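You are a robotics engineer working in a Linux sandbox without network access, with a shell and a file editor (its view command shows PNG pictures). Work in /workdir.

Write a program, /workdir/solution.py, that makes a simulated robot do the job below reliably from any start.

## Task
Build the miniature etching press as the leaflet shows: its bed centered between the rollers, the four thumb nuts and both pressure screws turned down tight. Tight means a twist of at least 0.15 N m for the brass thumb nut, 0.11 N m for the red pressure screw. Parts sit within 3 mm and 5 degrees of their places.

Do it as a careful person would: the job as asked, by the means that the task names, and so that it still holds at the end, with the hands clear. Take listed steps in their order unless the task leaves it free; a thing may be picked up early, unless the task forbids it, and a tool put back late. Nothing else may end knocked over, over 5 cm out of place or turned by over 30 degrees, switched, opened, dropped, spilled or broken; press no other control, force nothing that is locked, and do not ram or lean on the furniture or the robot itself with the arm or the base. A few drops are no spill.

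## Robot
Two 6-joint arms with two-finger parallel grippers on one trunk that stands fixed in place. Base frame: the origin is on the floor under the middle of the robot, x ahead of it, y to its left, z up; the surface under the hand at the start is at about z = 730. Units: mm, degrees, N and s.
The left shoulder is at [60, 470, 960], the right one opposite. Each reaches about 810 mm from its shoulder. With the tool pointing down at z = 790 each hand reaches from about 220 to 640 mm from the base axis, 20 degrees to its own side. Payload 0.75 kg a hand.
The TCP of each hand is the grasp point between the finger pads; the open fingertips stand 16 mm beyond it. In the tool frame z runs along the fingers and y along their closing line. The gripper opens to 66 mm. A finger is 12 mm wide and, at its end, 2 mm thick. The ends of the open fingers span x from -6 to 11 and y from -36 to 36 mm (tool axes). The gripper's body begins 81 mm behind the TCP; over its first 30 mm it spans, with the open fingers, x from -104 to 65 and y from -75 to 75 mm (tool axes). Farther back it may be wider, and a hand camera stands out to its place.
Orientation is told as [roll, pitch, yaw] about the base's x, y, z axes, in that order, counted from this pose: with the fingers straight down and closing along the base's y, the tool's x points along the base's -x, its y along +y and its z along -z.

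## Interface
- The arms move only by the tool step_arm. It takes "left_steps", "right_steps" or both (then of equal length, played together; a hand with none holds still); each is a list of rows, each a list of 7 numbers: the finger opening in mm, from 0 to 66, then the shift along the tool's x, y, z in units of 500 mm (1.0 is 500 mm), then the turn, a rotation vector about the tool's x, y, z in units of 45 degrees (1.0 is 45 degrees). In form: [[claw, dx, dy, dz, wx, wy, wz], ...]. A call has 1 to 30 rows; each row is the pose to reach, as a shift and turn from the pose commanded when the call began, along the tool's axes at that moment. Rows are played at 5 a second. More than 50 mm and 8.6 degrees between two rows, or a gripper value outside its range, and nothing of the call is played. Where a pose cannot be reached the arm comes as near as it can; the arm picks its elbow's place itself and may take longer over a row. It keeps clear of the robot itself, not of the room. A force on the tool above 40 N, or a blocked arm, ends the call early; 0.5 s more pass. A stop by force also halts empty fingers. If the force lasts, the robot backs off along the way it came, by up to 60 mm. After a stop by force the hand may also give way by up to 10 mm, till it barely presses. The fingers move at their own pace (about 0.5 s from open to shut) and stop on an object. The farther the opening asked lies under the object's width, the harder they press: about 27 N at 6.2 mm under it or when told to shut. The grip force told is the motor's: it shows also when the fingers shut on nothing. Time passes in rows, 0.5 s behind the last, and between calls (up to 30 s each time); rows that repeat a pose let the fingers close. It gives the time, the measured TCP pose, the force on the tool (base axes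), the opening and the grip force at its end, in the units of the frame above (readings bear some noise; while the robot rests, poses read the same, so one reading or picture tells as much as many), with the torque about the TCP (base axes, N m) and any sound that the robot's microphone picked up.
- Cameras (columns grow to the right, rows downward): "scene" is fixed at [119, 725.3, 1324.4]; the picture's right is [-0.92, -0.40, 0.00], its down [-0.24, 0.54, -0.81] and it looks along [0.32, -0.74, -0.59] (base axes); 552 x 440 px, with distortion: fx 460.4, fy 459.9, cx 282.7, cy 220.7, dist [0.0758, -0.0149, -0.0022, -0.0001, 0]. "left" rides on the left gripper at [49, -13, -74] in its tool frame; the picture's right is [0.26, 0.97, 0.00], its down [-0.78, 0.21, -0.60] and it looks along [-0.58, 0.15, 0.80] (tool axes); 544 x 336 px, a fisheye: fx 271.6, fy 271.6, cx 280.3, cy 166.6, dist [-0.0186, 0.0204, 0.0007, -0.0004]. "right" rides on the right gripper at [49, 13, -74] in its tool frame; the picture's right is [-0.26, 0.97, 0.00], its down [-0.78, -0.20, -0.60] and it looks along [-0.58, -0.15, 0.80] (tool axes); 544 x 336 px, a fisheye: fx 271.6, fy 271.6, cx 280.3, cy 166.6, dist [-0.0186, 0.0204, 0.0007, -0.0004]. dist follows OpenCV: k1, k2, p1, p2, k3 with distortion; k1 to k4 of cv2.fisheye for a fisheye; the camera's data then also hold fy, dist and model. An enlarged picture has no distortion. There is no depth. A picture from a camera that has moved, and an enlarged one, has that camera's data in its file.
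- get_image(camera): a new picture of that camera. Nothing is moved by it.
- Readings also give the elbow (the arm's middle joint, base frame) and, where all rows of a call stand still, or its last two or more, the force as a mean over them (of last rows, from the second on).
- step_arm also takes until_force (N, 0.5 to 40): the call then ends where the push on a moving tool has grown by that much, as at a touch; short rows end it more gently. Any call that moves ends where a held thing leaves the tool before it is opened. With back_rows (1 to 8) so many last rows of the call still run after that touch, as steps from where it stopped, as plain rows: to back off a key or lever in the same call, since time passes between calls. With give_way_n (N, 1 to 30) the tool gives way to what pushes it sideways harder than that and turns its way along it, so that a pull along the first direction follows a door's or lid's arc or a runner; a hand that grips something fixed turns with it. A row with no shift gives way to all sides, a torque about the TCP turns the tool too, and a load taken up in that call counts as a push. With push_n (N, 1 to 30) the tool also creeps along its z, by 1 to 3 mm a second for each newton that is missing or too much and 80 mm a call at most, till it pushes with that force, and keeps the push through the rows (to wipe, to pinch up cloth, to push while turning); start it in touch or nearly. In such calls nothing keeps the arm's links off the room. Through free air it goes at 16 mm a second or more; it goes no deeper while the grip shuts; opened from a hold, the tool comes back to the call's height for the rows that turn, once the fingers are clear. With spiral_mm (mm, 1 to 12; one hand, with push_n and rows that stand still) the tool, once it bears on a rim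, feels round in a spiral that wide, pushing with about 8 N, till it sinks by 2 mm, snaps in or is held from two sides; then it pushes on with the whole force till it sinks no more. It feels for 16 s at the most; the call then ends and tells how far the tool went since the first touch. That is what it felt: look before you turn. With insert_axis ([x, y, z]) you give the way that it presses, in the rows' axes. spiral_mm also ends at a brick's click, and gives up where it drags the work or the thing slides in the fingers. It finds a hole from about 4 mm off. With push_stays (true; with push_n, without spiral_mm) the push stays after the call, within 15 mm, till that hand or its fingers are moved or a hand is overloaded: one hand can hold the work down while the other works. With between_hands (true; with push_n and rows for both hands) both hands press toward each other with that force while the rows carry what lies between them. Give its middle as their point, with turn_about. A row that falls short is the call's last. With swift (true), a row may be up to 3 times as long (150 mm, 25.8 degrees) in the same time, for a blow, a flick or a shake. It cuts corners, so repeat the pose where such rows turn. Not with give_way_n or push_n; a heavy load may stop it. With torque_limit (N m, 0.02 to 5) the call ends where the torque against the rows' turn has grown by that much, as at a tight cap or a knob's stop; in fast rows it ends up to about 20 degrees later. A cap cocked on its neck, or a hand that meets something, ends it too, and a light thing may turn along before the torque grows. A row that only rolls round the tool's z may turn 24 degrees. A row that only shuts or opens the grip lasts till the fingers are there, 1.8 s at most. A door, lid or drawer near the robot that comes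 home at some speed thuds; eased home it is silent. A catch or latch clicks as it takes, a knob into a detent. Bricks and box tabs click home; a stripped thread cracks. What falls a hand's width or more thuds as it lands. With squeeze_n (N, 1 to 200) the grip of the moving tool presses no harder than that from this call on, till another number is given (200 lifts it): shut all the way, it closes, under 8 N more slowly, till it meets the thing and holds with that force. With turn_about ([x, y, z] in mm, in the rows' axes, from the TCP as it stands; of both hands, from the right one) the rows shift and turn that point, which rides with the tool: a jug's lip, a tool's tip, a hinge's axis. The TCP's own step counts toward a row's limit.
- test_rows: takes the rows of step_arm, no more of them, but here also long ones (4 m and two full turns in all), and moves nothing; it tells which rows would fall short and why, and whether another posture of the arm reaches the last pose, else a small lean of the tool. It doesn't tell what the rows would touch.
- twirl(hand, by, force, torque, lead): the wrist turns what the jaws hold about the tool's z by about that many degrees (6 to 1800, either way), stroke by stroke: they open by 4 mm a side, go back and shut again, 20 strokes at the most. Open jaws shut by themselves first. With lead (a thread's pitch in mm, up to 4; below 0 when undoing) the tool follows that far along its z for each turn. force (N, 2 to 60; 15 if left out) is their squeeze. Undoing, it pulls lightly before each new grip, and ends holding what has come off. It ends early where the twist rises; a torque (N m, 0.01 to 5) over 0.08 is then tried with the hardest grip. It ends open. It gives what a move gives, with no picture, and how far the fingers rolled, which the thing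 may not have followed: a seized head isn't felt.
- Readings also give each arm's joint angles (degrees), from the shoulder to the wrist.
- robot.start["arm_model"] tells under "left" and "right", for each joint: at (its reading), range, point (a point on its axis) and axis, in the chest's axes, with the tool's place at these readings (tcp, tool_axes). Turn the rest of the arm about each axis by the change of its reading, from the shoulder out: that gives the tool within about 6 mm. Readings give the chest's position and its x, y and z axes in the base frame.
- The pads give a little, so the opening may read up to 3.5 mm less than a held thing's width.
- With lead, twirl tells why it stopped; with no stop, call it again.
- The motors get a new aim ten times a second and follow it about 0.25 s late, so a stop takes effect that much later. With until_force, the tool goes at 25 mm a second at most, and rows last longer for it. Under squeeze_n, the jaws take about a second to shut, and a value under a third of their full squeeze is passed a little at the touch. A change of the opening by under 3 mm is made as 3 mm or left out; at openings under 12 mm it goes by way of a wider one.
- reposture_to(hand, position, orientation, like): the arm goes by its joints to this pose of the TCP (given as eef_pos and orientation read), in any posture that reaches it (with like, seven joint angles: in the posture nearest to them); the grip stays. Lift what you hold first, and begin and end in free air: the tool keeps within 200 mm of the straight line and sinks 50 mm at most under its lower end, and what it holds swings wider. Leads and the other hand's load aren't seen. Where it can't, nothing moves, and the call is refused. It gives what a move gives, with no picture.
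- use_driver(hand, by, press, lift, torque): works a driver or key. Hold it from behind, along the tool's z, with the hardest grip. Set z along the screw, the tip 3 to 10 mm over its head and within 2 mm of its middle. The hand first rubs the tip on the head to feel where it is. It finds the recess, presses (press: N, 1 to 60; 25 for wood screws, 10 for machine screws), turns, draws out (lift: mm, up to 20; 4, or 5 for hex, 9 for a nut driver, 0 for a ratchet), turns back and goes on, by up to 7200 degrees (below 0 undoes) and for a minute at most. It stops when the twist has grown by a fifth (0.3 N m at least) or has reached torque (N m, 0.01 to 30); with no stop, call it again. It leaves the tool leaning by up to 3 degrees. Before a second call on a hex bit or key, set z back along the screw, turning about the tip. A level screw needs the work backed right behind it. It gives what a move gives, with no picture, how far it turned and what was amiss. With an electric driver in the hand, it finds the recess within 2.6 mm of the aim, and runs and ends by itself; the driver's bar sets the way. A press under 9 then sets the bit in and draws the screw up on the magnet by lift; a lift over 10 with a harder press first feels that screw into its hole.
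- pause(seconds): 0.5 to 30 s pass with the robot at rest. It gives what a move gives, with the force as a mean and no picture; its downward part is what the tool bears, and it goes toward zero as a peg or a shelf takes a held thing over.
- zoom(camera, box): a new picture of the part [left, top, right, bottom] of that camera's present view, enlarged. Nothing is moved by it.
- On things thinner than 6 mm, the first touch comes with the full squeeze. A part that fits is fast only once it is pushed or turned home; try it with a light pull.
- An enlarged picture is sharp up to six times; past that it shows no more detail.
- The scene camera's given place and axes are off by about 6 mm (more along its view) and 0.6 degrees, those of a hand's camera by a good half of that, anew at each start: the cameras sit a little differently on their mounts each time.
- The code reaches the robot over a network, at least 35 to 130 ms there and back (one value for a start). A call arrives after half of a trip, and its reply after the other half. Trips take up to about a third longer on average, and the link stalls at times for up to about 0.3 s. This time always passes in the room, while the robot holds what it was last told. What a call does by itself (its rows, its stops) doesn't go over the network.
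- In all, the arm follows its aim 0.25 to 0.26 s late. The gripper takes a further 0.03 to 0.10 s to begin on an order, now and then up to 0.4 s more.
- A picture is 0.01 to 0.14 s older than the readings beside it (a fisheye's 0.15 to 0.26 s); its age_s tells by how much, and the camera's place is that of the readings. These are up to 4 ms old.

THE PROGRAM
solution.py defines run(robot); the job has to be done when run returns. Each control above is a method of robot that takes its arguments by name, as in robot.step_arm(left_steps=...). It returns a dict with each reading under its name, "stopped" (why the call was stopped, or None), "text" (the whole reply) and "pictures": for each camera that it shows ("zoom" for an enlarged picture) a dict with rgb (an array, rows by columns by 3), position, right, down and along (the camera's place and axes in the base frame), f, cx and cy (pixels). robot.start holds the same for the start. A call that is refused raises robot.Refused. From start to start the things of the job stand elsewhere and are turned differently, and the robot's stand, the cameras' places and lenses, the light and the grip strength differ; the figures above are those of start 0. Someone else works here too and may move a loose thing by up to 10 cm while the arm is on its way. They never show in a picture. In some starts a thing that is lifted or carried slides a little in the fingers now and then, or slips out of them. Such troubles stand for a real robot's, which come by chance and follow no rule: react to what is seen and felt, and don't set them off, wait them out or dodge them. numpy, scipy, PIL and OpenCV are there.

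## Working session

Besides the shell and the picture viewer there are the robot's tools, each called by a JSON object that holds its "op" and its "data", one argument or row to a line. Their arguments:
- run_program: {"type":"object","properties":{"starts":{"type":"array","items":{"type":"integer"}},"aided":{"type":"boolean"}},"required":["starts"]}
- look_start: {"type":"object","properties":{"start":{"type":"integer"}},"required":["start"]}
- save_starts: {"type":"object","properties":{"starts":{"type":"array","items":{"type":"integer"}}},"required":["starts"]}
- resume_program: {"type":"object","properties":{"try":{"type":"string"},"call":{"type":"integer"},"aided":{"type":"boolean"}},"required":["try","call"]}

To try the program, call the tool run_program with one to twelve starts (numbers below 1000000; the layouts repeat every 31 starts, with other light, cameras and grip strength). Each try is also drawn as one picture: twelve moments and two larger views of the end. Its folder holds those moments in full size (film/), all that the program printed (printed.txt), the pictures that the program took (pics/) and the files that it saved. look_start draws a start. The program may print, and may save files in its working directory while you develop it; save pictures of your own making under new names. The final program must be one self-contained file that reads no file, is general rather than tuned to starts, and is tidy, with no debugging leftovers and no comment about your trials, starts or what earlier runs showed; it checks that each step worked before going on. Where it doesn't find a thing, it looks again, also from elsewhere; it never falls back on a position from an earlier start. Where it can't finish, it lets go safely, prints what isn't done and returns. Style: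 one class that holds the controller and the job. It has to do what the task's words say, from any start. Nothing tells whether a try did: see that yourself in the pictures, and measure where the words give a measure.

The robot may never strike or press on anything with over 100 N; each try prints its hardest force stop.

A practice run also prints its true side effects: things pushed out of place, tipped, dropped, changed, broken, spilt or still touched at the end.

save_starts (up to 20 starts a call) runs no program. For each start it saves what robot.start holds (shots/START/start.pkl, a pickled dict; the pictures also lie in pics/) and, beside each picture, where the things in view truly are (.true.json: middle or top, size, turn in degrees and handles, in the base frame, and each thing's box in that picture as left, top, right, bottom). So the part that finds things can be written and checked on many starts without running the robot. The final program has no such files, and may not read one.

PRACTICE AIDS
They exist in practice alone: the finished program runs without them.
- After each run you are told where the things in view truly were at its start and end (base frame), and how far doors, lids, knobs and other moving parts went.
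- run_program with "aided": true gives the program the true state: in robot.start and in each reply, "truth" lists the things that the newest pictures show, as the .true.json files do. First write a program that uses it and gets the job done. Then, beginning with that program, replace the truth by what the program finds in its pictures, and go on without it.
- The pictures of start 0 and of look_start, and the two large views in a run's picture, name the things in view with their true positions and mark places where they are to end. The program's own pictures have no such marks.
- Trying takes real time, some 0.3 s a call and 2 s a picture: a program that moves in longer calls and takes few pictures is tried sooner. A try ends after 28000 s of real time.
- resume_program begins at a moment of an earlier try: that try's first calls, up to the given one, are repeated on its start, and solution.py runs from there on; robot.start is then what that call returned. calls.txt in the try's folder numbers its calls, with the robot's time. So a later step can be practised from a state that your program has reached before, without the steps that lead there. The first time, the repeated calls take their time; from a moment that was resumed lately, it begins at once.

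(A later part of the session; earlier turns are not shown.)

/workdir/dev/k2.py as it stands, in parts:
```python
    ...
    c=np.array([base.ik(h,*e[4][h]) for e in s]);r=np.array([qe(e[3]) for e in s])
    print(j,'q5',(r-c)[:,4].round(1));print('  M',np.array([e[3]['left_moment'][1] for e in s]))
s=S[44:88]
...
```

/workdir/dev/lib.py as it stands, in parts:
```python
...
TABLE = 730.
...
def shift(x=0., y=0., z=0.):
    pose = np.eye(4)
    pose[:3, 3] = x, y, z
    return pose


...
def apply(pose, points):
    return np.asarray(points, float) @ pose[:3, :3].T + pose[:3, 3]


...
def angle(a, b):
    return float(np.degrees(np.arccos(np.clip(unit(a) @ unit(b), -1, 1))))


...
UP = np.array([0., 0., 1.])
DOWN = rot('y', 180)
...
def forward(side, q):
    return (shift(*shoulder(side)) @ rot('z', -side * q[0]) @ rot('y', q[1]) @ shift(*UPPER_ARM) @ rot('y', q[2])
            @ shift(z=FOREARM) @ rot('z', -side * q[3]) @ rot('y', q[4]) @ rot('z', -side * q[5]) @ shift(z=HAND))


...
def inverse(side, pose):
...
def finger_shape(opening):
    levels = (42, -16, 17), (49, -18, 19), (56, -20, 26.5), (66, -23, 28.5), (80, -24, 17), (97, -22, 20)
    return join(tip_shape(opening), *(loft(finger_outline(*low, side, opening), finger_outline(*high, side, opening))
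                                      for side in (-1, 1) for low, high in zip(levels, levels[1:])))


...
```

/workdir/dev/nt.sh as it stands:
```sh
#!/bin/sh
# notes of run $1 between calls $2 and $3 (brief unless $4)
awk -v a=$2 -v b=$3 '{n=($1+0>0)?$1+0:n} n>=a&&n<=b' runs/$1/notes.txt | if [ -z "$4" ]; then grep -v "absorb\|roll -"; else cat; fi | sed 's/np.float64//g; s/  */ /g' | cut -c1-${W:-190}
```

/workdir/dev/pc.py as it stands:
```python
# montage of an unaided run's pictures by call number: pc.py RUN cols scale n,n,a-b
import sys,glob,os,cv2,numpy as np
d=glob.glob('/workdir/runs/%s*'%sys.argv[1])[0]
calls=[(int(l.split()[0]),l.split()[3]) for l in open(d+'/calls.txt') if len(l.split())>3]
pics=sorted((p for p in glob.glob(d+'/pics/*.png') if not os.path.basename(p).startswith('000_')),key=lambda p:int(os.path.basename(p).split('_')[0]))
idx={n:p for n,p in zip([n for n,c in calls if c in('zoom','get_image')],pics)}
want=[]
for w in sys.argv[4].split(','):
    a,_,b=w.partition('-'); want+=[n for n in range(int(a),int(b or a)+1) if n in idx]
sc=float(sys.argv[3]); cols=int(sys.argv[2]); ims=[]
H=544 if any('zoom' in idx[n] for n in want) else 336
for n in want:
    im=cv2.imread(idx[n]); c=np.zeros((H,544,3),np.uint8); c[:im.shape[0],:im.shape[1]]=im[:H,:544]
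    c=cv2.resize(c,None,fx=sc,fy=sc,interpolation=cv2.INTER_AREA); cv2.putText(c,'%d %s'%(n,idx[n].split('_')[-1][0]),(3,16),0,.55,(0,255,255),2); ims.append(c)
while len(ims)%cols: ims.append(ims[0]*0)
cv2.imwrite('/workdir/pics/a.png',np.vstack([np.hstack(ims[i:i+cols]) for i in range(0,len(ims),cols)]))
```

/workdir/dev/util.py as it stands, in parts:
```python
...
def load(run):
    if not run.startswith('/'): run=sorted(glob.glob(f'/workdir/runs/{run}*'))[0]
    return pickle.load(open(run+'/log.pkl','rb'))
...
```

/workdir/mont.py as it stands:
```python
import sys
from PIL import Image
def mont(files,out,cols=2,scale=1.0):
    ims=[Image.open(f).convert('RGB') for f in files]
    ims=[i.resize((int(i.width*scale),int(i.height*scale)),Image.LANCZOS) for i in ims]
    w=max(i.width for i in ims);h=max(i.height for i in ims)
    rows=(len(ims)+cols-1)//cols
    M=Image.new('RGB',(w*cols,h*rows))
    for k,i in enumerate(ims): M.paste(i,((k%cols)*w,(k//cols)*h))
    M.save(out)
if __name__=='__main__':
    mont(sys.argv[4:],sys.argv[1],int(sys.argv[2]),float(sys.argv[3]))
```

```bash
cd /workdir; grep "FAILED\|DROP\|-- \|thumb nut" runs/068_start204/notes.txt | grep -v absorb | sed 's/np.float64//g; s/  */ /g' | cut -c1-150 | grep -v "see_seated\|^[0-9]* see\|held\|tighten" | sed -n 1,70p
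```

```text
48 id +thumb nut s0.90 n106 b0.00 i0.97 t1.00 w0.99 [215.71 -85.16 737. ]
57 id +thumb nut s0.86 n55 b0.00 i0.97 t1.00 w0.98 [307.08 -48.89 737. ]
58 id -thumb nut s0.10 n107 b0.46 i0.00 t0.00 w0.99 [180.33 559.4 737. ]
59 id -thumb nut s0.13 n106 b0.00 i0.00 t0.00 w0.99 [179.58 449.17 737. ]
68 id -thumb nut s0.09 n34 b0.21 i0.24 t0.32 w0.71 [ 421.2 -102.92 737. ]
69 id -thumb nut s0.43 n31 b0.52 i0.16 t0.16 w0.58 [ 504.19 -131.5 737. ]
70 id -thumb nut s0.22 n13 b0.69 i0.94 t0.15 w0.20 [ 541.52 -119.62 737. ]
71 id -thumb nut s0.40 n14 b0.00 i0.98 t0.00 w0.16 [499.32 -35.89 737. ]
77 id -thumb nut s0.87 n67 b0.00 i0.96 t1.00 w0.41 [ 349.03 -136.69 737. ]
84 id +thumb nut s0.85 n213 b0.00 i0.98 t1.00 w1.00 [ 351.46 -203.41 737. ]
85 id +thumb nut s0.88 n213 b0.00 i0.98 t1.00 w1.00 [ 346. -139.97 737. ]
91 -- move frame [-104. -0.]
120 -- move frame [ -0. -20.]
139 -- take left lower bearing [554.98 288.73 739. ] cost 0.1 tilt 0 t 163.2
155 -- insert left lower bearing [ 0. -42. 26.9] t 188.3
183 -- take left lower bearing [337.99 376.08 739. ] cost 0.0 tilt 0 t 229.3
199 -- insert left lower bearing [ 0. 42. 26.9] t 253.1
228 -- take right handwheel roller [443.66 -98.25 755. ] cost 0.5 tilt 0 t 299.1
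242 -- insert right handwheel roller [ 0. 0. 29.6] t 319.6
243 #### DROP handwheel roller row 13 [381.14 -14.09 866.11]
244 !!!! FAILED RuntimeError('slip') t 325.1 ['lay', 'insert', 'insert', 'travel', 'swing', 'carry', 'carry', 'glide', 'play']
260 -- take right handwheel roller [322.61 -25.09 745.6 ] cost 1.4 tilt 21 t 343.5
265 id +thumb nut s0.84 n151 b0.00 i0.98 t1.00 w0.71 [ 347.29 -134.33 737. ]
277 -- insert right handwheel roller [ 0. 0. 29.6] t 367.0
298 -- take left bed [417.42 251.52 734. ] cost 0.4 tilt 10 t 400.4
315 -- insert left bed [ 0. 0. 47.2] t 425.6
316 #### DROP bed row 4 [403.72 201.69 788.51]
317 !!!! FAILED RuntimeError('slip') t 429.3 ['lay', 'insert', 'insert', 'travel', 'swing', 'carry', 'carry', 'glide', 'play']
325 -- take left bed [409.41 232.91 734. ] cost 0.4 tilt 10 t 439.1
339 -- insert left bed [ 0. 0. 47.2] t 456.7
357 -- take right plain roller [505.46 -68.07 755. ] cost 0.7 tilt 14 t 481.1
373 -- insert right plain roller [ 0. 0. 64.2] t 505.9
374 #### DROP plain roller row 2 [476.32 -49.48 801.89]
375 !!!! FAILED RuntimeError('slip') t 509.1 ['lay', 'insert', 'insert', 'travel', 'swing', 'carry', 'carry', 'glide', 'play']
387 -- take right plain roller [498.2 -73.08 760.66] cost 0.7 tilt 15 t 521.3
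402 -- insert right plain roller [ 0. 0. 64.2] t 544.6
422 -- take left upper bearing [277.3 173.81 741. ] cost 0.0 tilt 0 t 574.9
441 -- insert left upper bearing [ 0. -42. 67.6] t 604.2
442 #### DROP upper bearing row 2 [277.25 177.15 838.03]
443 !!!! FAILED RuntimeError('slip') t 607.5 ['lay', 'insert', 'insert', 'travel', 'swing', 'carry', 'carry', 'glide', 'play']
451 -- take left upper bearing [278.22 175.56 741. ] cost 0.0 tilt 0 t 616.3
464 -- insert left upper bearing [ 0. -42. 67.6] t 637.4
492 -- take left upper bearing [420.17 484.71 741. ] cost 0.1 tilt 0 t 672.4
512 -- insert left upper bearing [ 0. 42. 67.6] t 704.4
534 -- take left bridge [443.03 372.22 735. ] cost 0.0 tilt 0 t 735.4
541 !!!! FAILED RuntimeError('the bridge is not where it was') t 745.5 ['lay', 'fetch', 'take', 'take', 'grip', 'close_in']
549 -- take left bridge [531.32 339.79 735. ] cost 0.0 tilt 0 t 756.0
565 -- insert left bridge [ 0. -42. 87.2] t 780.5
589 -- take left bridge [622.82 392.5 735. ] cost 0.5 tilt 0 t 815.5
603 -- insert left bridge [ 0. 42. 87.2] t 834.7
634 -- take left thumb nut [215.71 -85.16 737. ] cost 3.7 tilt 10 t 878.3
650 -- insert left thumb nut [30. 42. 99.1] t 904.0
652 carried thumb nut [217.77 -85.23 791.14] -> [341.92 98. 882.08] lowest 130 of 141 t 8.6
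719 seated 1 thumb nut [-0.01 -0.26 0.7 ] 0.2 TRUE [30. 42. 99.]
719 ==== MARK screw_on thumb nut t 1034.6
719 -- take right thumb nut [ 347.29 -134.33 737. ] cost 3.2 tilt 10 t 1034.6
734 -- insert right thumb nut [-30. 42. 99.1] t 1056.0
736 carried thumb nut [ 346.96 -136.9 791.42] -> [280.16 90. 885.38] lowest 135 of 141 t 8.4
811 seated 1 thumb nut [-0.07 0.05 0.85] 0.7 TRUE [-30.2 41.2 99. ]
811 ==== MARK screw_on thumb nut t 1205.6
811 -- take right thumb nut [ 351.46 -203.41 737. ] cost 0.5 tilt 0 t 1205.6
826 -- insert right thumb nut [ 30. -42. 99.1] t 1226.1
828 carried thumb nut [ 353.01 -201.05 793.33] -> [347.11 15.1 887.49] lowest 136 of 141 t 7.8
856 id +thumb nut s0.82 n113 b0.00 i0.97 t0.97 w0.74 [257.08 -19.99 737. ]
1017 seated 1 thumb nut [-0.14 -0.23 0.96] 0.7 TRUE [ 30.1 -42.2 99. ]
1017 ==== MARK screw_on thumb nut t 1507.8
1024 !!!! FAILED RuntimeError('the thumb nut is out of reach') t 1517.6 ['screw_on', 'fetch', 'relay']
1031 !!!! FAILED RuntimeError('the thumb nut is out of reach') t 1526.2 ['screw_on', 'fetch', 'relay']
1046 !!!! FAILED RuntimeError('the thumb nut is out of reach') t 1545.8 ['screw_on', 'fetch', 'relay']
1053 !!!! FAILED RuntimeError('the thumb nut is out of reach') t 1553.3 ['screw_on', 'fetch', 'relay']
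```

```bash
cd /workdir; W=170 dev/nt.sh 068_start201 645 692; ls runs/068_start201 | grep -E "v06[5-9]" | tr '\n' ' '; ls runs/068_start201/film; python3 - <<'EOF'
import pickle,numpy as np
L=pickle.load(open('/workdir/runs/068_start201/log.pkl','rb'))
for n,name,kw,d,x in L:
    if 664<=n<=673 and 'left_eef_pos' in d: print(n,name,d['left_eef_pos'],d['left_orientation'],d['left_joint angles'],d['left_ft_force'],d['left_gripper_width'],x['arms']['left']['command'][:3,3].round(1))
    if 655<=n<=680 and d.get('truth'):
        tr=d['truth']; tr=sum(tr.values(),[]) if isinstance(tr,dict) else tr
        print(n,[(t['name'],t['centre'],t.get('yaw'),t.get('tilt')) for t in tr if 'upper' in t['name']][:2])
EOF
```

```text
645 see_seated True s0.88 plain roller [ 0.55 -0.23 64.29] tilt 0.0
645 seated 1 plain roller [ 0.55 -0.23 0.09] 0.4 TRUE 
645 ==== MARK recheck plain roller t 940.9
645 -- take left upper bearing [312.03 237.08 741. ] cost 57.3 tilt 50 t 940.9
650 see upper bearing s0.78 n571 t0.90 b0.01 [-7.07 2.29 2.77 0.17 -0.47 0.68]
652 hop err [ 0.99 2.49 -1.89] [ 0.12 -0.39 -0.24] droop [-0.33 0.31 0.93 -0.11 -0.23 0.02]
653 see upper bearing s0.79 n820 t0.84 b0.02 [-1.62 0.16 -1.49 -0.32 0.19 0.02]
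654 hop err [ 0.12 -0.89 -0.36] [0.07 0.06 0.39] droop [-0.31 0.43 0.73 -0.05 -0.12 -0.19]
655 see upper bearing s0.74 n835 t0.82 b0.03 [ 0.11 -0.26 0.81 -0.58 -0.18 0.48]
658 sink 22.1 short 5.4 moved [ 1.35 -1.17 -16.69] F [-12.1, 12.9, 19.5]
658 !!!! FAILED RuntimeError('the fingers met something') t 964.4 ['lay', 'fetch', 'relay', 'take', 'take', 'grip', 'close_in']
660 rise 142 [ 1.43 -0.02 143.65]
661 -- take left upper bearing [319.34 232.5 741. ] cost 57.1 tilt 50 t 971.9
664 see upper bearing s0.82 n585 t0.87 b0.00 [ 0.25 -0.13 -0.07 -0.39 0.87 -0.51]
666 hop err [ 0.41 2.96 -2.63] [ 0.27 -0.33 -0.02] droop [-0.38 0.32 1.12 -0. -0.37 -0.21]
667 see upper bearing s0.79 n818 t0.83 b0.02 [-0.15 0.57 -0.02 -0.22 -0.33 0.06]
668 hop err [-0.12 -0.85 0.01] [-0.23 0.16 0.09] droop [-0.27 0.44 0.93 -0.07 -0.2 -0.21]
669 see upper bearing s0.74 n836 t0.77 b0.05 [-0.04 -0.32 -0.07 -0.13 -0.29 0.39]
672 sink 22.0 short 5.5 moved [ 1.96 -2.17 -16.47] F [-13.3, 12.0, 18.6]
672 !!!! FAILED RuntimeError('the fingers met something') t 991.0 ['lay', 'fetch', 'relay', 'take', 'take', 'grip', 'close_in']
674 rise 142 [ 1.24 0.17 144.25]
679 see frame s0.87 n460 t0.84 b0.00 [-1.04 -1.97 1.51 -0.4 0.23 8.02]
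679 -- take left upper bearing [319.41 232.32 741. ] cost 57.0 tilt 50 t 1002.3
682 see upper bearing s0.80 n411 t0.84 b0.03 [ 1.79 1.01 -0.13 0.18 1.09 -0.29]
684 hop err [ 0.72 2.82 -1.83] [-0.21 -0.38 0.08] droop [-0.2 0.23 1.11 -0.36 -0.32 -0.27]
685 see upper bearing s0.78 n820 t0.82 b0.02 [-0.53 0.46 0.22 -0.16 -0.08 0.33]
686 hop err [-0.42 -0.32 -0.63] [ 0.26 0.21 -0.07] droop [-0.23 0.36 0.97 -0.22 -0.2 -0.21]
687 see upper bearing s0.74 n831 t0.81 b0.03 [ 0.3 -0.37 0.35 -0.5 -0.19 0.33]
690 sink 21.6 short 5.3 moved [ 2.06 -2.16 -16.27] F [-12.9, 12.6, 19.7]
690 !!!! FAILED RuntimeError('the fingers met something') t 1021.9 ['lay', 'fetch', 'relay', 'take', 'take', 'grip', 'close_in']
692 rise 143 [ 1.57 -0.17 143.97]
v0650.jpg v0653.jpg v0655.jpg v0664.jpg v0667.jpg v0669.jpg v0679.jpg v0682.jpg v0685.jpg v0687.jpg v0696.jpg v0699.jpg 00_0s.png
01_47s.png
02_97s.png
03_143s.png
04_219s.png
05_338s.png
06_522s.png
07_678s.png
08_836s.png
09_978s.png
10_1206s.png
11_1420s.png
666 step_arm [328.4, 229.3, 764.4] [2.4, 51.3, -45.0] [43.8, 56.2, 0.0, 72.7, -3.5, 102.4, -1.6] [-6.5, 5.7, 4.0] 33.1 [367.6 183.6 792.5]
668 step_arm [328.4, 225.7, 767.1] [2.9, 51.7, -45.1] [44.2, 56.5, 0.0, 71.6, -3.7, 103.5, -1.4] [-6.5, 7.2, 4.5] 33.1 [331.4 223.1 769. ]
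670 step_arm [328.6, 225.6, 751.9] [2.9, 51.6, -45.1] [44.2, 58.5, 0.0, 70.7, -3.6, 102.3, -1.3] [-6.0, 6.4, 3.7] 33.1 [331.4 220.4 771.7]
671 step_arm [329.8, 224.1, 750.9] [3.2, 51.3, -44.7] [44.3, 58.8, 0.0, 70.3, -3.6, 102.3, -1.1] [-10.6, 10.7, 14.5] 33.1 [331.4 220.4 756.7]
672 step_arm [330.3, 223.6, 750.6] [3.3, 51.2, -44.6] [44.3, 58.9, 0.0, 70.1, -3.6, 102.2, -1.0] [-13.3, 12.0, 18.6] 33.1 [331.4 220.4 750. ]
673 step_arm [330.1, 223.7, 750.9] [3.3, 51.3, -44.6] [44.3, 58.9, 0.0, 70.1, -3.6, 102.3, -1.0] [-2.2, 1.7, 2.9] 41.3 [331.4 220.4 744.8]
```

```bash
cd /workdir; grep "FAILED\|DROP\|-- \|bridge" runs/068_start210/notes.txt | grep -v absorb | sed 's/np.float64//g; s/  */ /g' | cut -c1-130 | awk '$1<900' | grep -v "id -" | head -40; python3 dev/pc.py 068_start210 3 .75 130-142
```

```text
47 id +bridge s0.94 n324 b0.00 i0.99 t0.88 w1.00 [407.7 102.53 735. ]
52 id +bridge s0.87 n138 b0.00 i1.00 t0.93 w0.99 [387.18 19.13 735. ]
87 -- take right thumb nut [362.64 -33.89 737. ] cost 0.0 tilt 0 t 89.2
100 -- aside thumb nut
101 #### DROP thumb nut row 10 [ 423.6 -133.8 770.09]
102 !!!! FAILED RuntimeError('slip') t 111.6 ['place_frame', 'bring_frame', 'relay', 'put_aside', 'put_aside', 'travel', 'swing', 
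110 -- take left bridge [407.7 102.53 735. ] cost 0.0 tilt 0 t 120.7
115 see bridge s0.88 n233 t0.88 b0.00 [-2.43 -0.62 2.94 -0.27 -0.54 -0.04]
118 see bridge s0.88 n326 t0.87 b0.00 [-0.63 -0.24 -0.11 0.12 -0.75 -0.03]
120 see bridge s0.91 n326 t0.87 b0.00 [ 0.15 0.17 0.14 -0.79 -0.81 0.04]
125 held bridge s0.89 n272 change [ 0.15 -0.01 -0.01 -1.35 -0.86 -0.06] pos [ 5.45 0.01 14.87] w 15.2
125 -- aside bridge
126 #### DROP bridge row 14 [484.03 225.66 781.83]
127 !!!! FAILED RuntimeError('slip') t 148.8 ['place_frame', 'bring_frame', 'relay', 'put_aside', 'put_aside', 'travel', 'swing', 
229 -- take left bridge [387.18 19.13 735. ] cost 0.0 tilt 0 t 250.0
234 see bridge s0.93 n234 t0.90 b0.00 [-2.42 -0.84 1.9 -1.07 -0.82 -0.3 ]
237 see bridge s0.90 n326 t0.87 b0.00 [ 0.19 -0.38 -0.21 -0.1 -0.49 -0.01]
239 see bridge s0.90 n326 t0.89 b0.00 [-0.03 0.42 0.02 -0.77 -0.33 0.05]
243 held bridge s0.93 n276 change [-0.13 0.09 -0.07 1.2 -0.06 0.12] pos [ 2.78 0.09 14.05] w 15.2
243 -- aside bridge
246 carried bridge [393.84 16.11 789.25] -> [520.94 418.46 783.01] lowest 33 of 45 t 13.1
249 held bridge s0.93 n276 change [ 0.03 -0.01 -0.09 0.1 0.23 -0.1 ] pos [ 2.75 0.08 14.13] w 15.2
257 let go bridge [0.4 0. 0.2] [0. 0. 0.] [0.3 0.5 0. ] [ 2. -0.4 42.3]
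258 see bridge s0.89 n327 t0.88 b0.00 [0.16 0.19 0.4 0.15 0.32 0.3 ]
351 -- move frame [-189.35 -0. ]
576 -- take left lower bearing [460.44 267.42 739. ] cost 0.5 tilt 10 t 635.1
591 -- insert left lower bearing [ 0. -42. 26.9] t 659.6
623 -- take left lower bearing [658.8 250.39 739. ] cost 2.1 tilt 20 t 705.3
641 -- aside lower bearing
654 -- take left lower bearing [482.31 281.15 739. ] cost 0.0 tilt 0 t 756.0
668 -- insert left lower bearing [ 0. 42. 26.9] t 777.9
690 -- take right handwheel roller [ 615.04 -167.52 755. ] cost 1.4 tilt 20 t 810.7
706 -- insert right handwheel roller [ 0. 0. 29.6] t 835.4
732 -- take left bed [540.67 188.61 734. ] cost 0.5 tilt 10 t 880.5
748 -- insert left bed [ 0. 0. 47.2] t 903.5
749 #### DROP bed row 13 [486.05 121.7 859.94]
750 !!!! FAILED RuntimeError('slip') t 909.4 ['lay', 'insert', 'insert', 'travel', 'swing', 'carry', 'carry', 'glide', 'play']
759 JUMP left bridge score 0.96 chi 16.4 inn [ 5.62 -3.93 -7.25 0.42 -0.18 0.42] [ 0.58 0.65 -0.81 -2.01 1.18 1.12] 
759 id +bridge s0.96 n180 b0.00 i1.00 t0.78 w0.99 [434.13 156.53 738. ]
759 -- take left bed [502.11 145.59 734. ] cost 0.5 tilt 10 t 916.7
```

```bash
cd /workdir; cp pics/a.png pics/b.png; python3 mont.py pics/a.png 3 .8 runs/068_start201/v0664.jpg runs/068_start201/v0669.jpg runs/068_start201/film/09_978s.png
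```

```text
(no output)
```

View /workdir/pics/a.png

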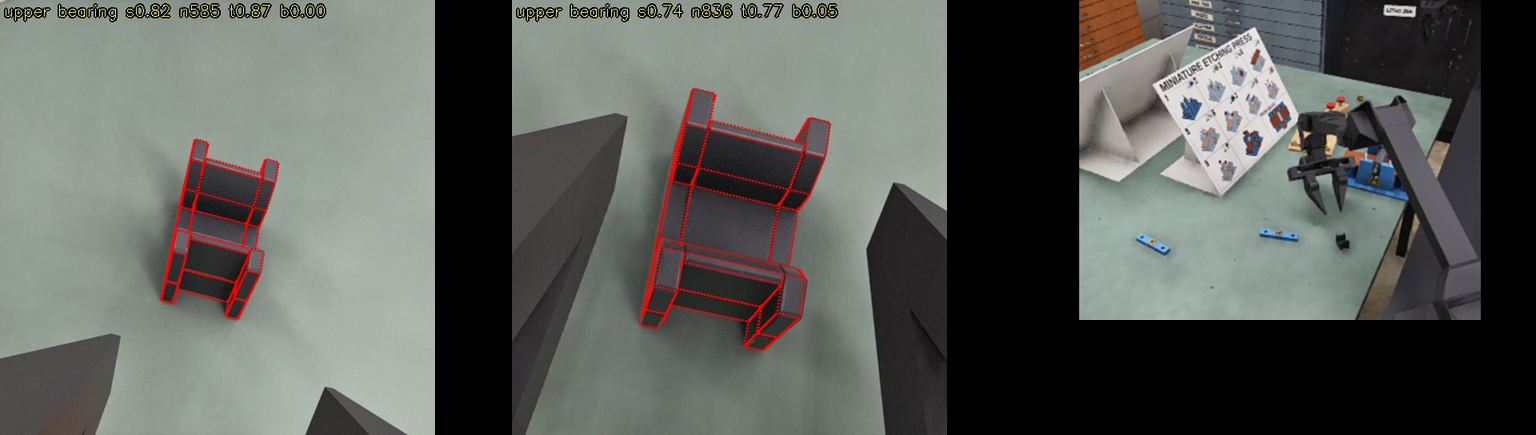

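View /workdir/pics/b.png

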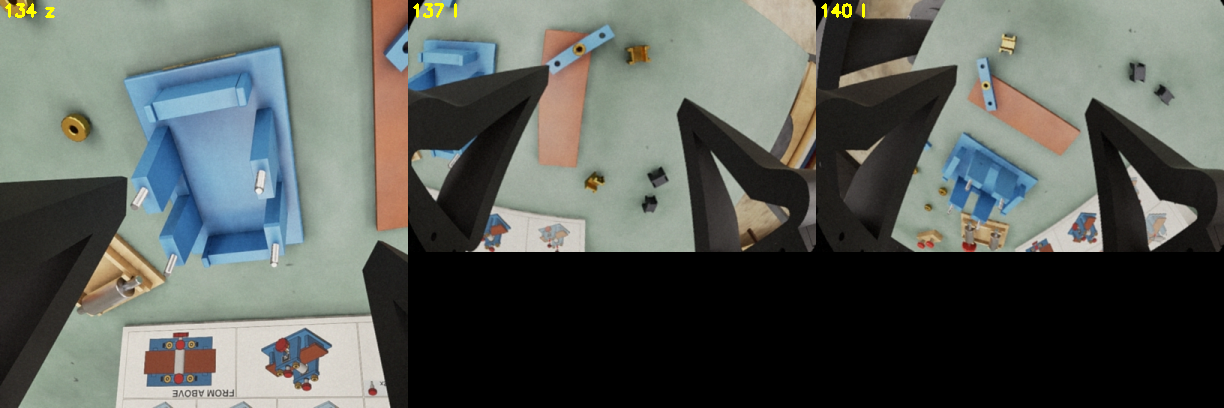

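```bash
cd /workdir/dev; python3 - <<'EOF'
import pickle,numpy as np
from lib import *
np.set_printoptions(precision=2,suppress=True)
L={n:(d,x) for n,name,kw,d,x in pickle.load(open('/workdir/runs/068_start201/log.pkl','rb'))}
for a,b in (656,658),(670,672),(688,690),(757,759):
    d0,d1=L[a][0],L[b][0]
    F=np.subtract(d1['left_ft_force'],d0['left_ft_force']); M=np.subtract(d1['left_moment'],d0['left_moment'])
    pose=shift(*d1['left_eef_pos']); pose[:3,:3]=Rotation.from_euler('xyz',d1['left_orientation'],degrees=True).as_matrix()
    T=forward(1,inverse(1,pose@DOWN)+L[b][1]['belief'][:6])
    r=np.cross(F,M)/(F@F)*1000; r=r+F*(TABLE-T[2,3]-r[2])/F[2]
    print(F,M,'contact on the table, tool axes',T[:3,:3].T@r,'tcp z',T[2,3]-TABLE,'tilt',angle(-T[:3,2],UP),'housing',apply(T,[[-104,28,-105],[-104,-28,-105]])[:,2]-TABLE,'tips',apply(T,finger_shape(33).corners)[:,2].min()-TABLE)
EOF
grep -h "\-\- take" ../runs/*/notes.txt | grep -E "tilt (4[0-9]|5[0-9])" | wc -l; for f in ../runs/*/notes.txt; do awk -v f=$f '/-- take/{l=$0} /FAILED.*fingers met something/{print f, l}' $f; done | sed 's/  */ /g' | grep -v 068_start201 | cut -c1-140 | tail -30
```

```text
[-5.7  6.3 15.4] [-1.71 -1.8  -0.01] contact on the table, tool axes [-125.34    3.63 -118.59] tcp z 19.093009518851886 tilt 49.765172347605684 housing [7.42 7.62] tips 7.548300815871812
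[-7.3  5.6 14.9] [-1.72 -1.88  0.01] contact on the table, tool axes [-132.18   16.54 -126.21] tcp z 19.16188218919376 tilt 49.72837747081122 housing [7.85 7.52] tips 7.566631440681249
[-7.   6.1 15.7] [-1.71 -1.81 -0.02] contact on the table, tool axes [-123.83    9.31 -117.31] tcp z 18.97074489881402 tilt 49.83798318333015 housing [7.23 7.2 ] tips 7.496211657180538
[-5.2  5.8 14.8] [-1.74 -1.72  0.02] contact on the table, tool axes [-127.21    1.36 -121.51] tcp z 18.427233029389868 tilt 49.704223680457424 housing [7.19 6.84] tips 6.822427857919934
108
../runs/045_start75/notes.txt 290 -- take left lower bearing [487.29 279.22 744. ] cost 11.6 tilt 50 t 395.4
../runs/045_start75/notes.txt 332 -- take left lower bearing [484.43 282.89 744. ] cost 11.7 tilt 50 t 461.9
../runs/058_start3/notes.txt 119 -- take left bridge [403.57 168.41 735. ] cost 23.8 tilt 30 t 132.0
../runs/058_start3/notes.txt 133 -- take left bridge [405.2 168.15 735. ] cost 23.8 tilt 30 t 157.4
../runs/058_start3/notes.txt 150 -- take left bridge [407.03 166.34 735. ] cost 23.8 tilt 30 t 182.9
../runs/059_start61/notes.txt 619 -- take right plain roller [639.16 -83.98 755. ] cost 4.2 tilt 36 t 794.6
../runs/059_start61/notes.txt 661 -- take right plain roller [637.7 -84.5 755. ] cost 4.1 tilt 36 t 861.4
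../runs/059_start61/notes.txt 840 -- take right plain roller [631.92 -78.12 755. ] cost 4.1 tilt 36 t 1064.6
../runs/061_start61/notes.txt 560 -- take right plain roller [615.74 -87.55 763.01] cost 3.2 tilt 31 t 714.9
../runs/068_start216/notes.txt 186 -- take right thumb nut [437.82 -45.95 737. ] cost 0.4 tilt 0 t 226.9grep: warning: stray \ before -
```

```bash
cd /workdir; cp -r src dev/src_068; cp dev/lib.py dev/lib_068.py; nproc; grep -n "def colours" -A28 src/c_vis.py; cat dev/t_onblock.py | head -40; sed -n 1,30p dev/t_rider.py; sed -n 1,60p dev/offplan.py
```

```text
2
158:def colours(view, table):
159-    """A mask for each colour of the job, told from the table's own colour in this camera."""
160-    red, blue = view.tone[..., 1] - table[0], view.tone[..., 2] - table[1]
161-    glare = (view.tone[..., 0] > 5.25) & (red > .06) & (red < .3) & (blue < 0)
162-    return {'table': (np.hypot(red, blue) < .065) & (view.tone[..., 0] > 3.9),
163-            'blue': (red < -.12) & (blue > .1),
164-            'brass': (blue < -.17) & (blue < -.85 * red) | glare,
165-            'wood': (red > .17) & (blue < -.3 * red) & (blue > -.85 * red) | glare,
166-            'orange': (red > .33) & (red < .85) & (blue > -.4 * red),
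167-            'red': (red > .75) & (blue > -.3 * red),
168-            'grey': (np.hypot(red - .11, blue - .07) < .075) & (red + blue > .08)}
169-
170-
171-def pixels_of(view, pose, points):
172-    u, v = np.clip(project(view, apply(pose, points)).round(), 0, view.size - 1).astype(int).T
173-    return v, u
174-
175-
176-def share_on(mask, view, pose, points):
177-    """The share of a shape's points that fall on the mask."""
178-    return mask[pixels_of(view, pose, points)].sum() / (len(points) + 1e-9)
179-
180-
181-def explained(view, shape, found):
182-    """The share of the picture's edges within a fit's outline that the fit accounts for."""
183-    strength, dots = slopes(view)[3], np.zeros(view.size[::-1], bool)
184-    dots[pixels_of(view, found.pose, found.points)] = True
185-    return strength[grown(dots, 4)].sum() / (strength[grown(silhouette(view, shape, found.pose), 4)].sum() + 1)
186-
exec(open('/workdir/dev/t_rider.py').read().split("if __name__")[0])
ims=[]
for run,state,ns in ('062_start4',309,(313,317,321,344,348,352,375,379,408,417)),('062_start5',0,(432,472,529,558,662)):
  for n in ns:
    s=at(run,state,n-1); a=s.right
    if 'right' not in s.reply['pictures']: print(n,'no overview'); continue
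    P=[p for p in s.patches(a) if p.colour=='red']; s2=at(run,state,n); s.reply=s2.reply; k=len(s.things); b=s.belief.copy()
    if not P: print(n,'no patch'); continue
    s.identify(a,P[0],[SCREW]); T=[t['centre'] for t in s2.tr if 'screw' in t['name'] and 'block' not in t['name']]
    print(run,n,len(s.things)>k and (s.things[-1].pose[:3,3], s.things[-1].pose[:3,2], 'plan %.1f'%s.plan_relay(s.things[-1]).cost),T,(s.belief-b)[6:12])
exec(open('/workdir/dev/caselib.py').read())
import time
def at(run,state,n):
    d='/workdir/runs/'+run; L=pickle.load(open(d+'/log.pkl','rb'))
    state=state or max(int(f.split('_')[-1][:-4]) for f in glob.glob(d+'/state_*'))
    s=Off.__new__(Off); Dev.restore(s,d+'/state_%d.pkl'%state)
    e=[e for e in L if e[0]==n][0]; s.reply=unpack(e[3]); s.reading=[x for x in L if x[0]<=n and 'left_eef_pos' in x[3]][-1][3]; s.belief=e[4]['belief']; s.settle()
    tr=e[3].get('truth') or []; s.tr=sum(tr.values(),[]) if isinstance(tr,dict) else tr
    return s
if __name__=='__main__':
  ims=[]
  for st,n in {0:235,2:249,4:241,5:271,6:254,7:189,8:299,10:251}.items():
    s=at('060_start%d'%st,0,n); rest=s.loose(REST)[0]; a=s.right
    print('== start',st,'see',s.see(a,rest,18),[k.name for k in s.missing()])
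    T={t['name']:t for t in s.tr}; R=[t for k,t in T.items() if 'rest' in k][0]
    print('  true',[(k,(inv(rest.pose)[:3,:3]@(np.subtract(t['centre'],[*R['centre'][:2],TABLE]))).round(1),round(t['yaw']-R['yaw'],1)) for k,t in T.items() if 'roller' in k and 'rest' not in k])
    view=make_view(s.reply['pictures']['zoom'])
    for kind in ROLLERS:
        if kind in s.missing():
            t=time.time(); F=s.find_rider(a,view,rest,kind)
            for f,r in F: print('  ',kind.name,'s%.2f n%d w%.2f wood%.2f red%.2f room%.1f rest%.1f'%(f.score,len(f.points),f.whole,f.wood,f.red,f.room,f.rest),r.seat[:3,3],r.seat[:3,1])
            print('  time %.1f'%(time.time()-t))
            if F: f,r=max(F,key=lambda x:x[0].score); ims.append(overlay(view,kind.shape,f.pose,'%d'%st))
  while len(ims)%4: ims.append(ims[0]*0)
  cv2.imwrite('/workdir/pics/a.png',np.vstack([np.hstack(ims[i:i+4]) for i in range(0,len(ims),4)])[:,:,::-1])
import sys,json,pickle,time
sys.path.insert(0,'/workdir/dev')
from lib import *
np.set_printoptions(precision=0,suppress=True,linewidth=200)
NAMES={'handwheel roller':WHEEL,'miniature press bed':BED,'plain steel roller':ROLLER,'brass lower bearing':LOWER,'black upper bearing':UPPER,'press bridge':BRIDGE,'brass thumb nut':NUT,'red pressure screw':SCREW,'screw block':BLOCK}
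FR={0:(515,30),5:(465,80),3:(515,-120),4:(415,30),8:(465,80),11:(515,-20),13:(415,-20),14:(415,80),16:(515,-20),30:(515,130)}
class R: Refused=ValueError
class Off(PressBuilder):
    def take(s,plan):
        a=plan.arm; t=plan.thing
        s.out.append('%s:%s(%d,%d)c%.1f t%d'%(a.name[0],t.kind.name.split()[0][:5],*t.pose[:2,3],plan.cost,angle(-(t.pose@plan.tool)[:3,2],UP)))
        a.held,a.span,a.grip=t,plan.grasp.width-1,plan.grasp.grip; t.host=None
    def put_aside(s,arm):
        t=arm.held
        _,g=s.easiest_goal(arm,t,arm.grip,arm.span,s.resting_places(t))
        if g is None: raise RuntimeError('no place')
        t.pose=g; arm.held=None; s.out.append('ASIDE(%d,%d,%d)'%tuple(g[:3,3]))
    def move_frame(s,way):
        arm,o,h,way=s.handle_for(way)
        b=s.in_the_way(s.frame.pose,way,9)
        if b: raise RuntimeError('way blocked by '+b[0].kind.name)
        s.belief[12:14]+=way; s.settle(); s.out.append('FRAME %s->%s'%(arm.name[0],s.belief[12:14]))
    def lay(s,seat):
        arm=s.fetch(seat); t=arm.held; arm.held=None
        tool=arm.goal@inv(arm.grip)
        s.out.append('r%d t%d'%(norm(wrist(arm.side,shift(z=seat.entry)@tool)),angle(-tool[:3,2],UP)))
        t.host=s.frame; t.seat=inv(s.frame.pose)@arm.goal; t.done=True; s.settle()
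    def look_for(s,k): pass
def world(k):
    r=R(); r.start=pickle.load(open(f'/workdir/shots/{k}/start.pkl','rb'))
    s=Off(r); seen={}; s.out=[]
    for c in('scene','left','right'):
        for t in json.load(open(f'/workdir/shots/{k}/pics/000_{c}.true.json'))['things']:
            seen[(t['name'],tuple(t['centre']))]=t
    T=list(seen.values())
    f=FR.get(k) or [t['centre'][:2] for t in T if 'frame' in t['name']][0]
    s.frame=a_thing(FRAME,None); s.things=[s.frame]; s.belief[12:14]=f; s.settle(); s.middle=np.array(f)
    add=lambda kind,p: s.things.append(a_thing(kind,p))
    for t in T:
        kind=NAMES.get(t['name'])
        if kind is None or kind is BLOCK: continue
        rest=lying(25) if kind in(WHEEL,ROLLER) else kind.rests[1 if kind is SCREW and t['tilt']>50 else 0]
        p=shift(*t['centre'][:2],TABLE)@rot('z',t['yaw']+90)@rest
        if kind is WHEEL: p=p@shift(y=10)
        add(kind,p)
    w,ro=s.loose(WHEEL)[0],s.loose(ROLLER)[0]
    add(REST,placed(w.pose,[*(w.pose+ro.pose)[:2,3]/2,TABLE]))
    sc=[t for t in s.loose(SCREW) if t.pose[2,2]>.9]
    if len(sc)==2: add(BLOCK,shift(*(sc[0].pose+sc[1].pose)[:2,3]/2,TABLE)@rot('z',heading((sc[0].pose-sc[1].pose)[:2,3])))
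    else: add(BLOCK,placed(sc[0].pose,[*sc[0].pose[:2,3],TABLE])@shift(y=-26)@rot('z',90))
    X,Y=np.mgrid[:MAP_SIZE[0],:MAP_SIZE[1]]*CELL+MAP_CORNER[:,None,None]
    s.bare=(X>f[0]-248)&(X<f[0]+230)&(abs(Y-f[1])<520)
    return s
if __name__=='__main__':
    for k in map(int,sys.argv[1:]) if sys.argv[1:] else range(20):
        s=world(k); t=time.time()
        try:
            s.place_frame()
            for seat in LAID+SCREWED: s.lay(seat)
        except RuntimeError as e: s.out.append('!!!! %s'%e)
```

```bash
cd /workdir/dev; (for i in 0 1 2 3; do timeout 500 python3 offmc.py drop $((i*8)) $((i*8+8)) > /tmp/mc_old_$i.txt 2>&1 & done; sleep 8; echo started)
```

```text
started
```

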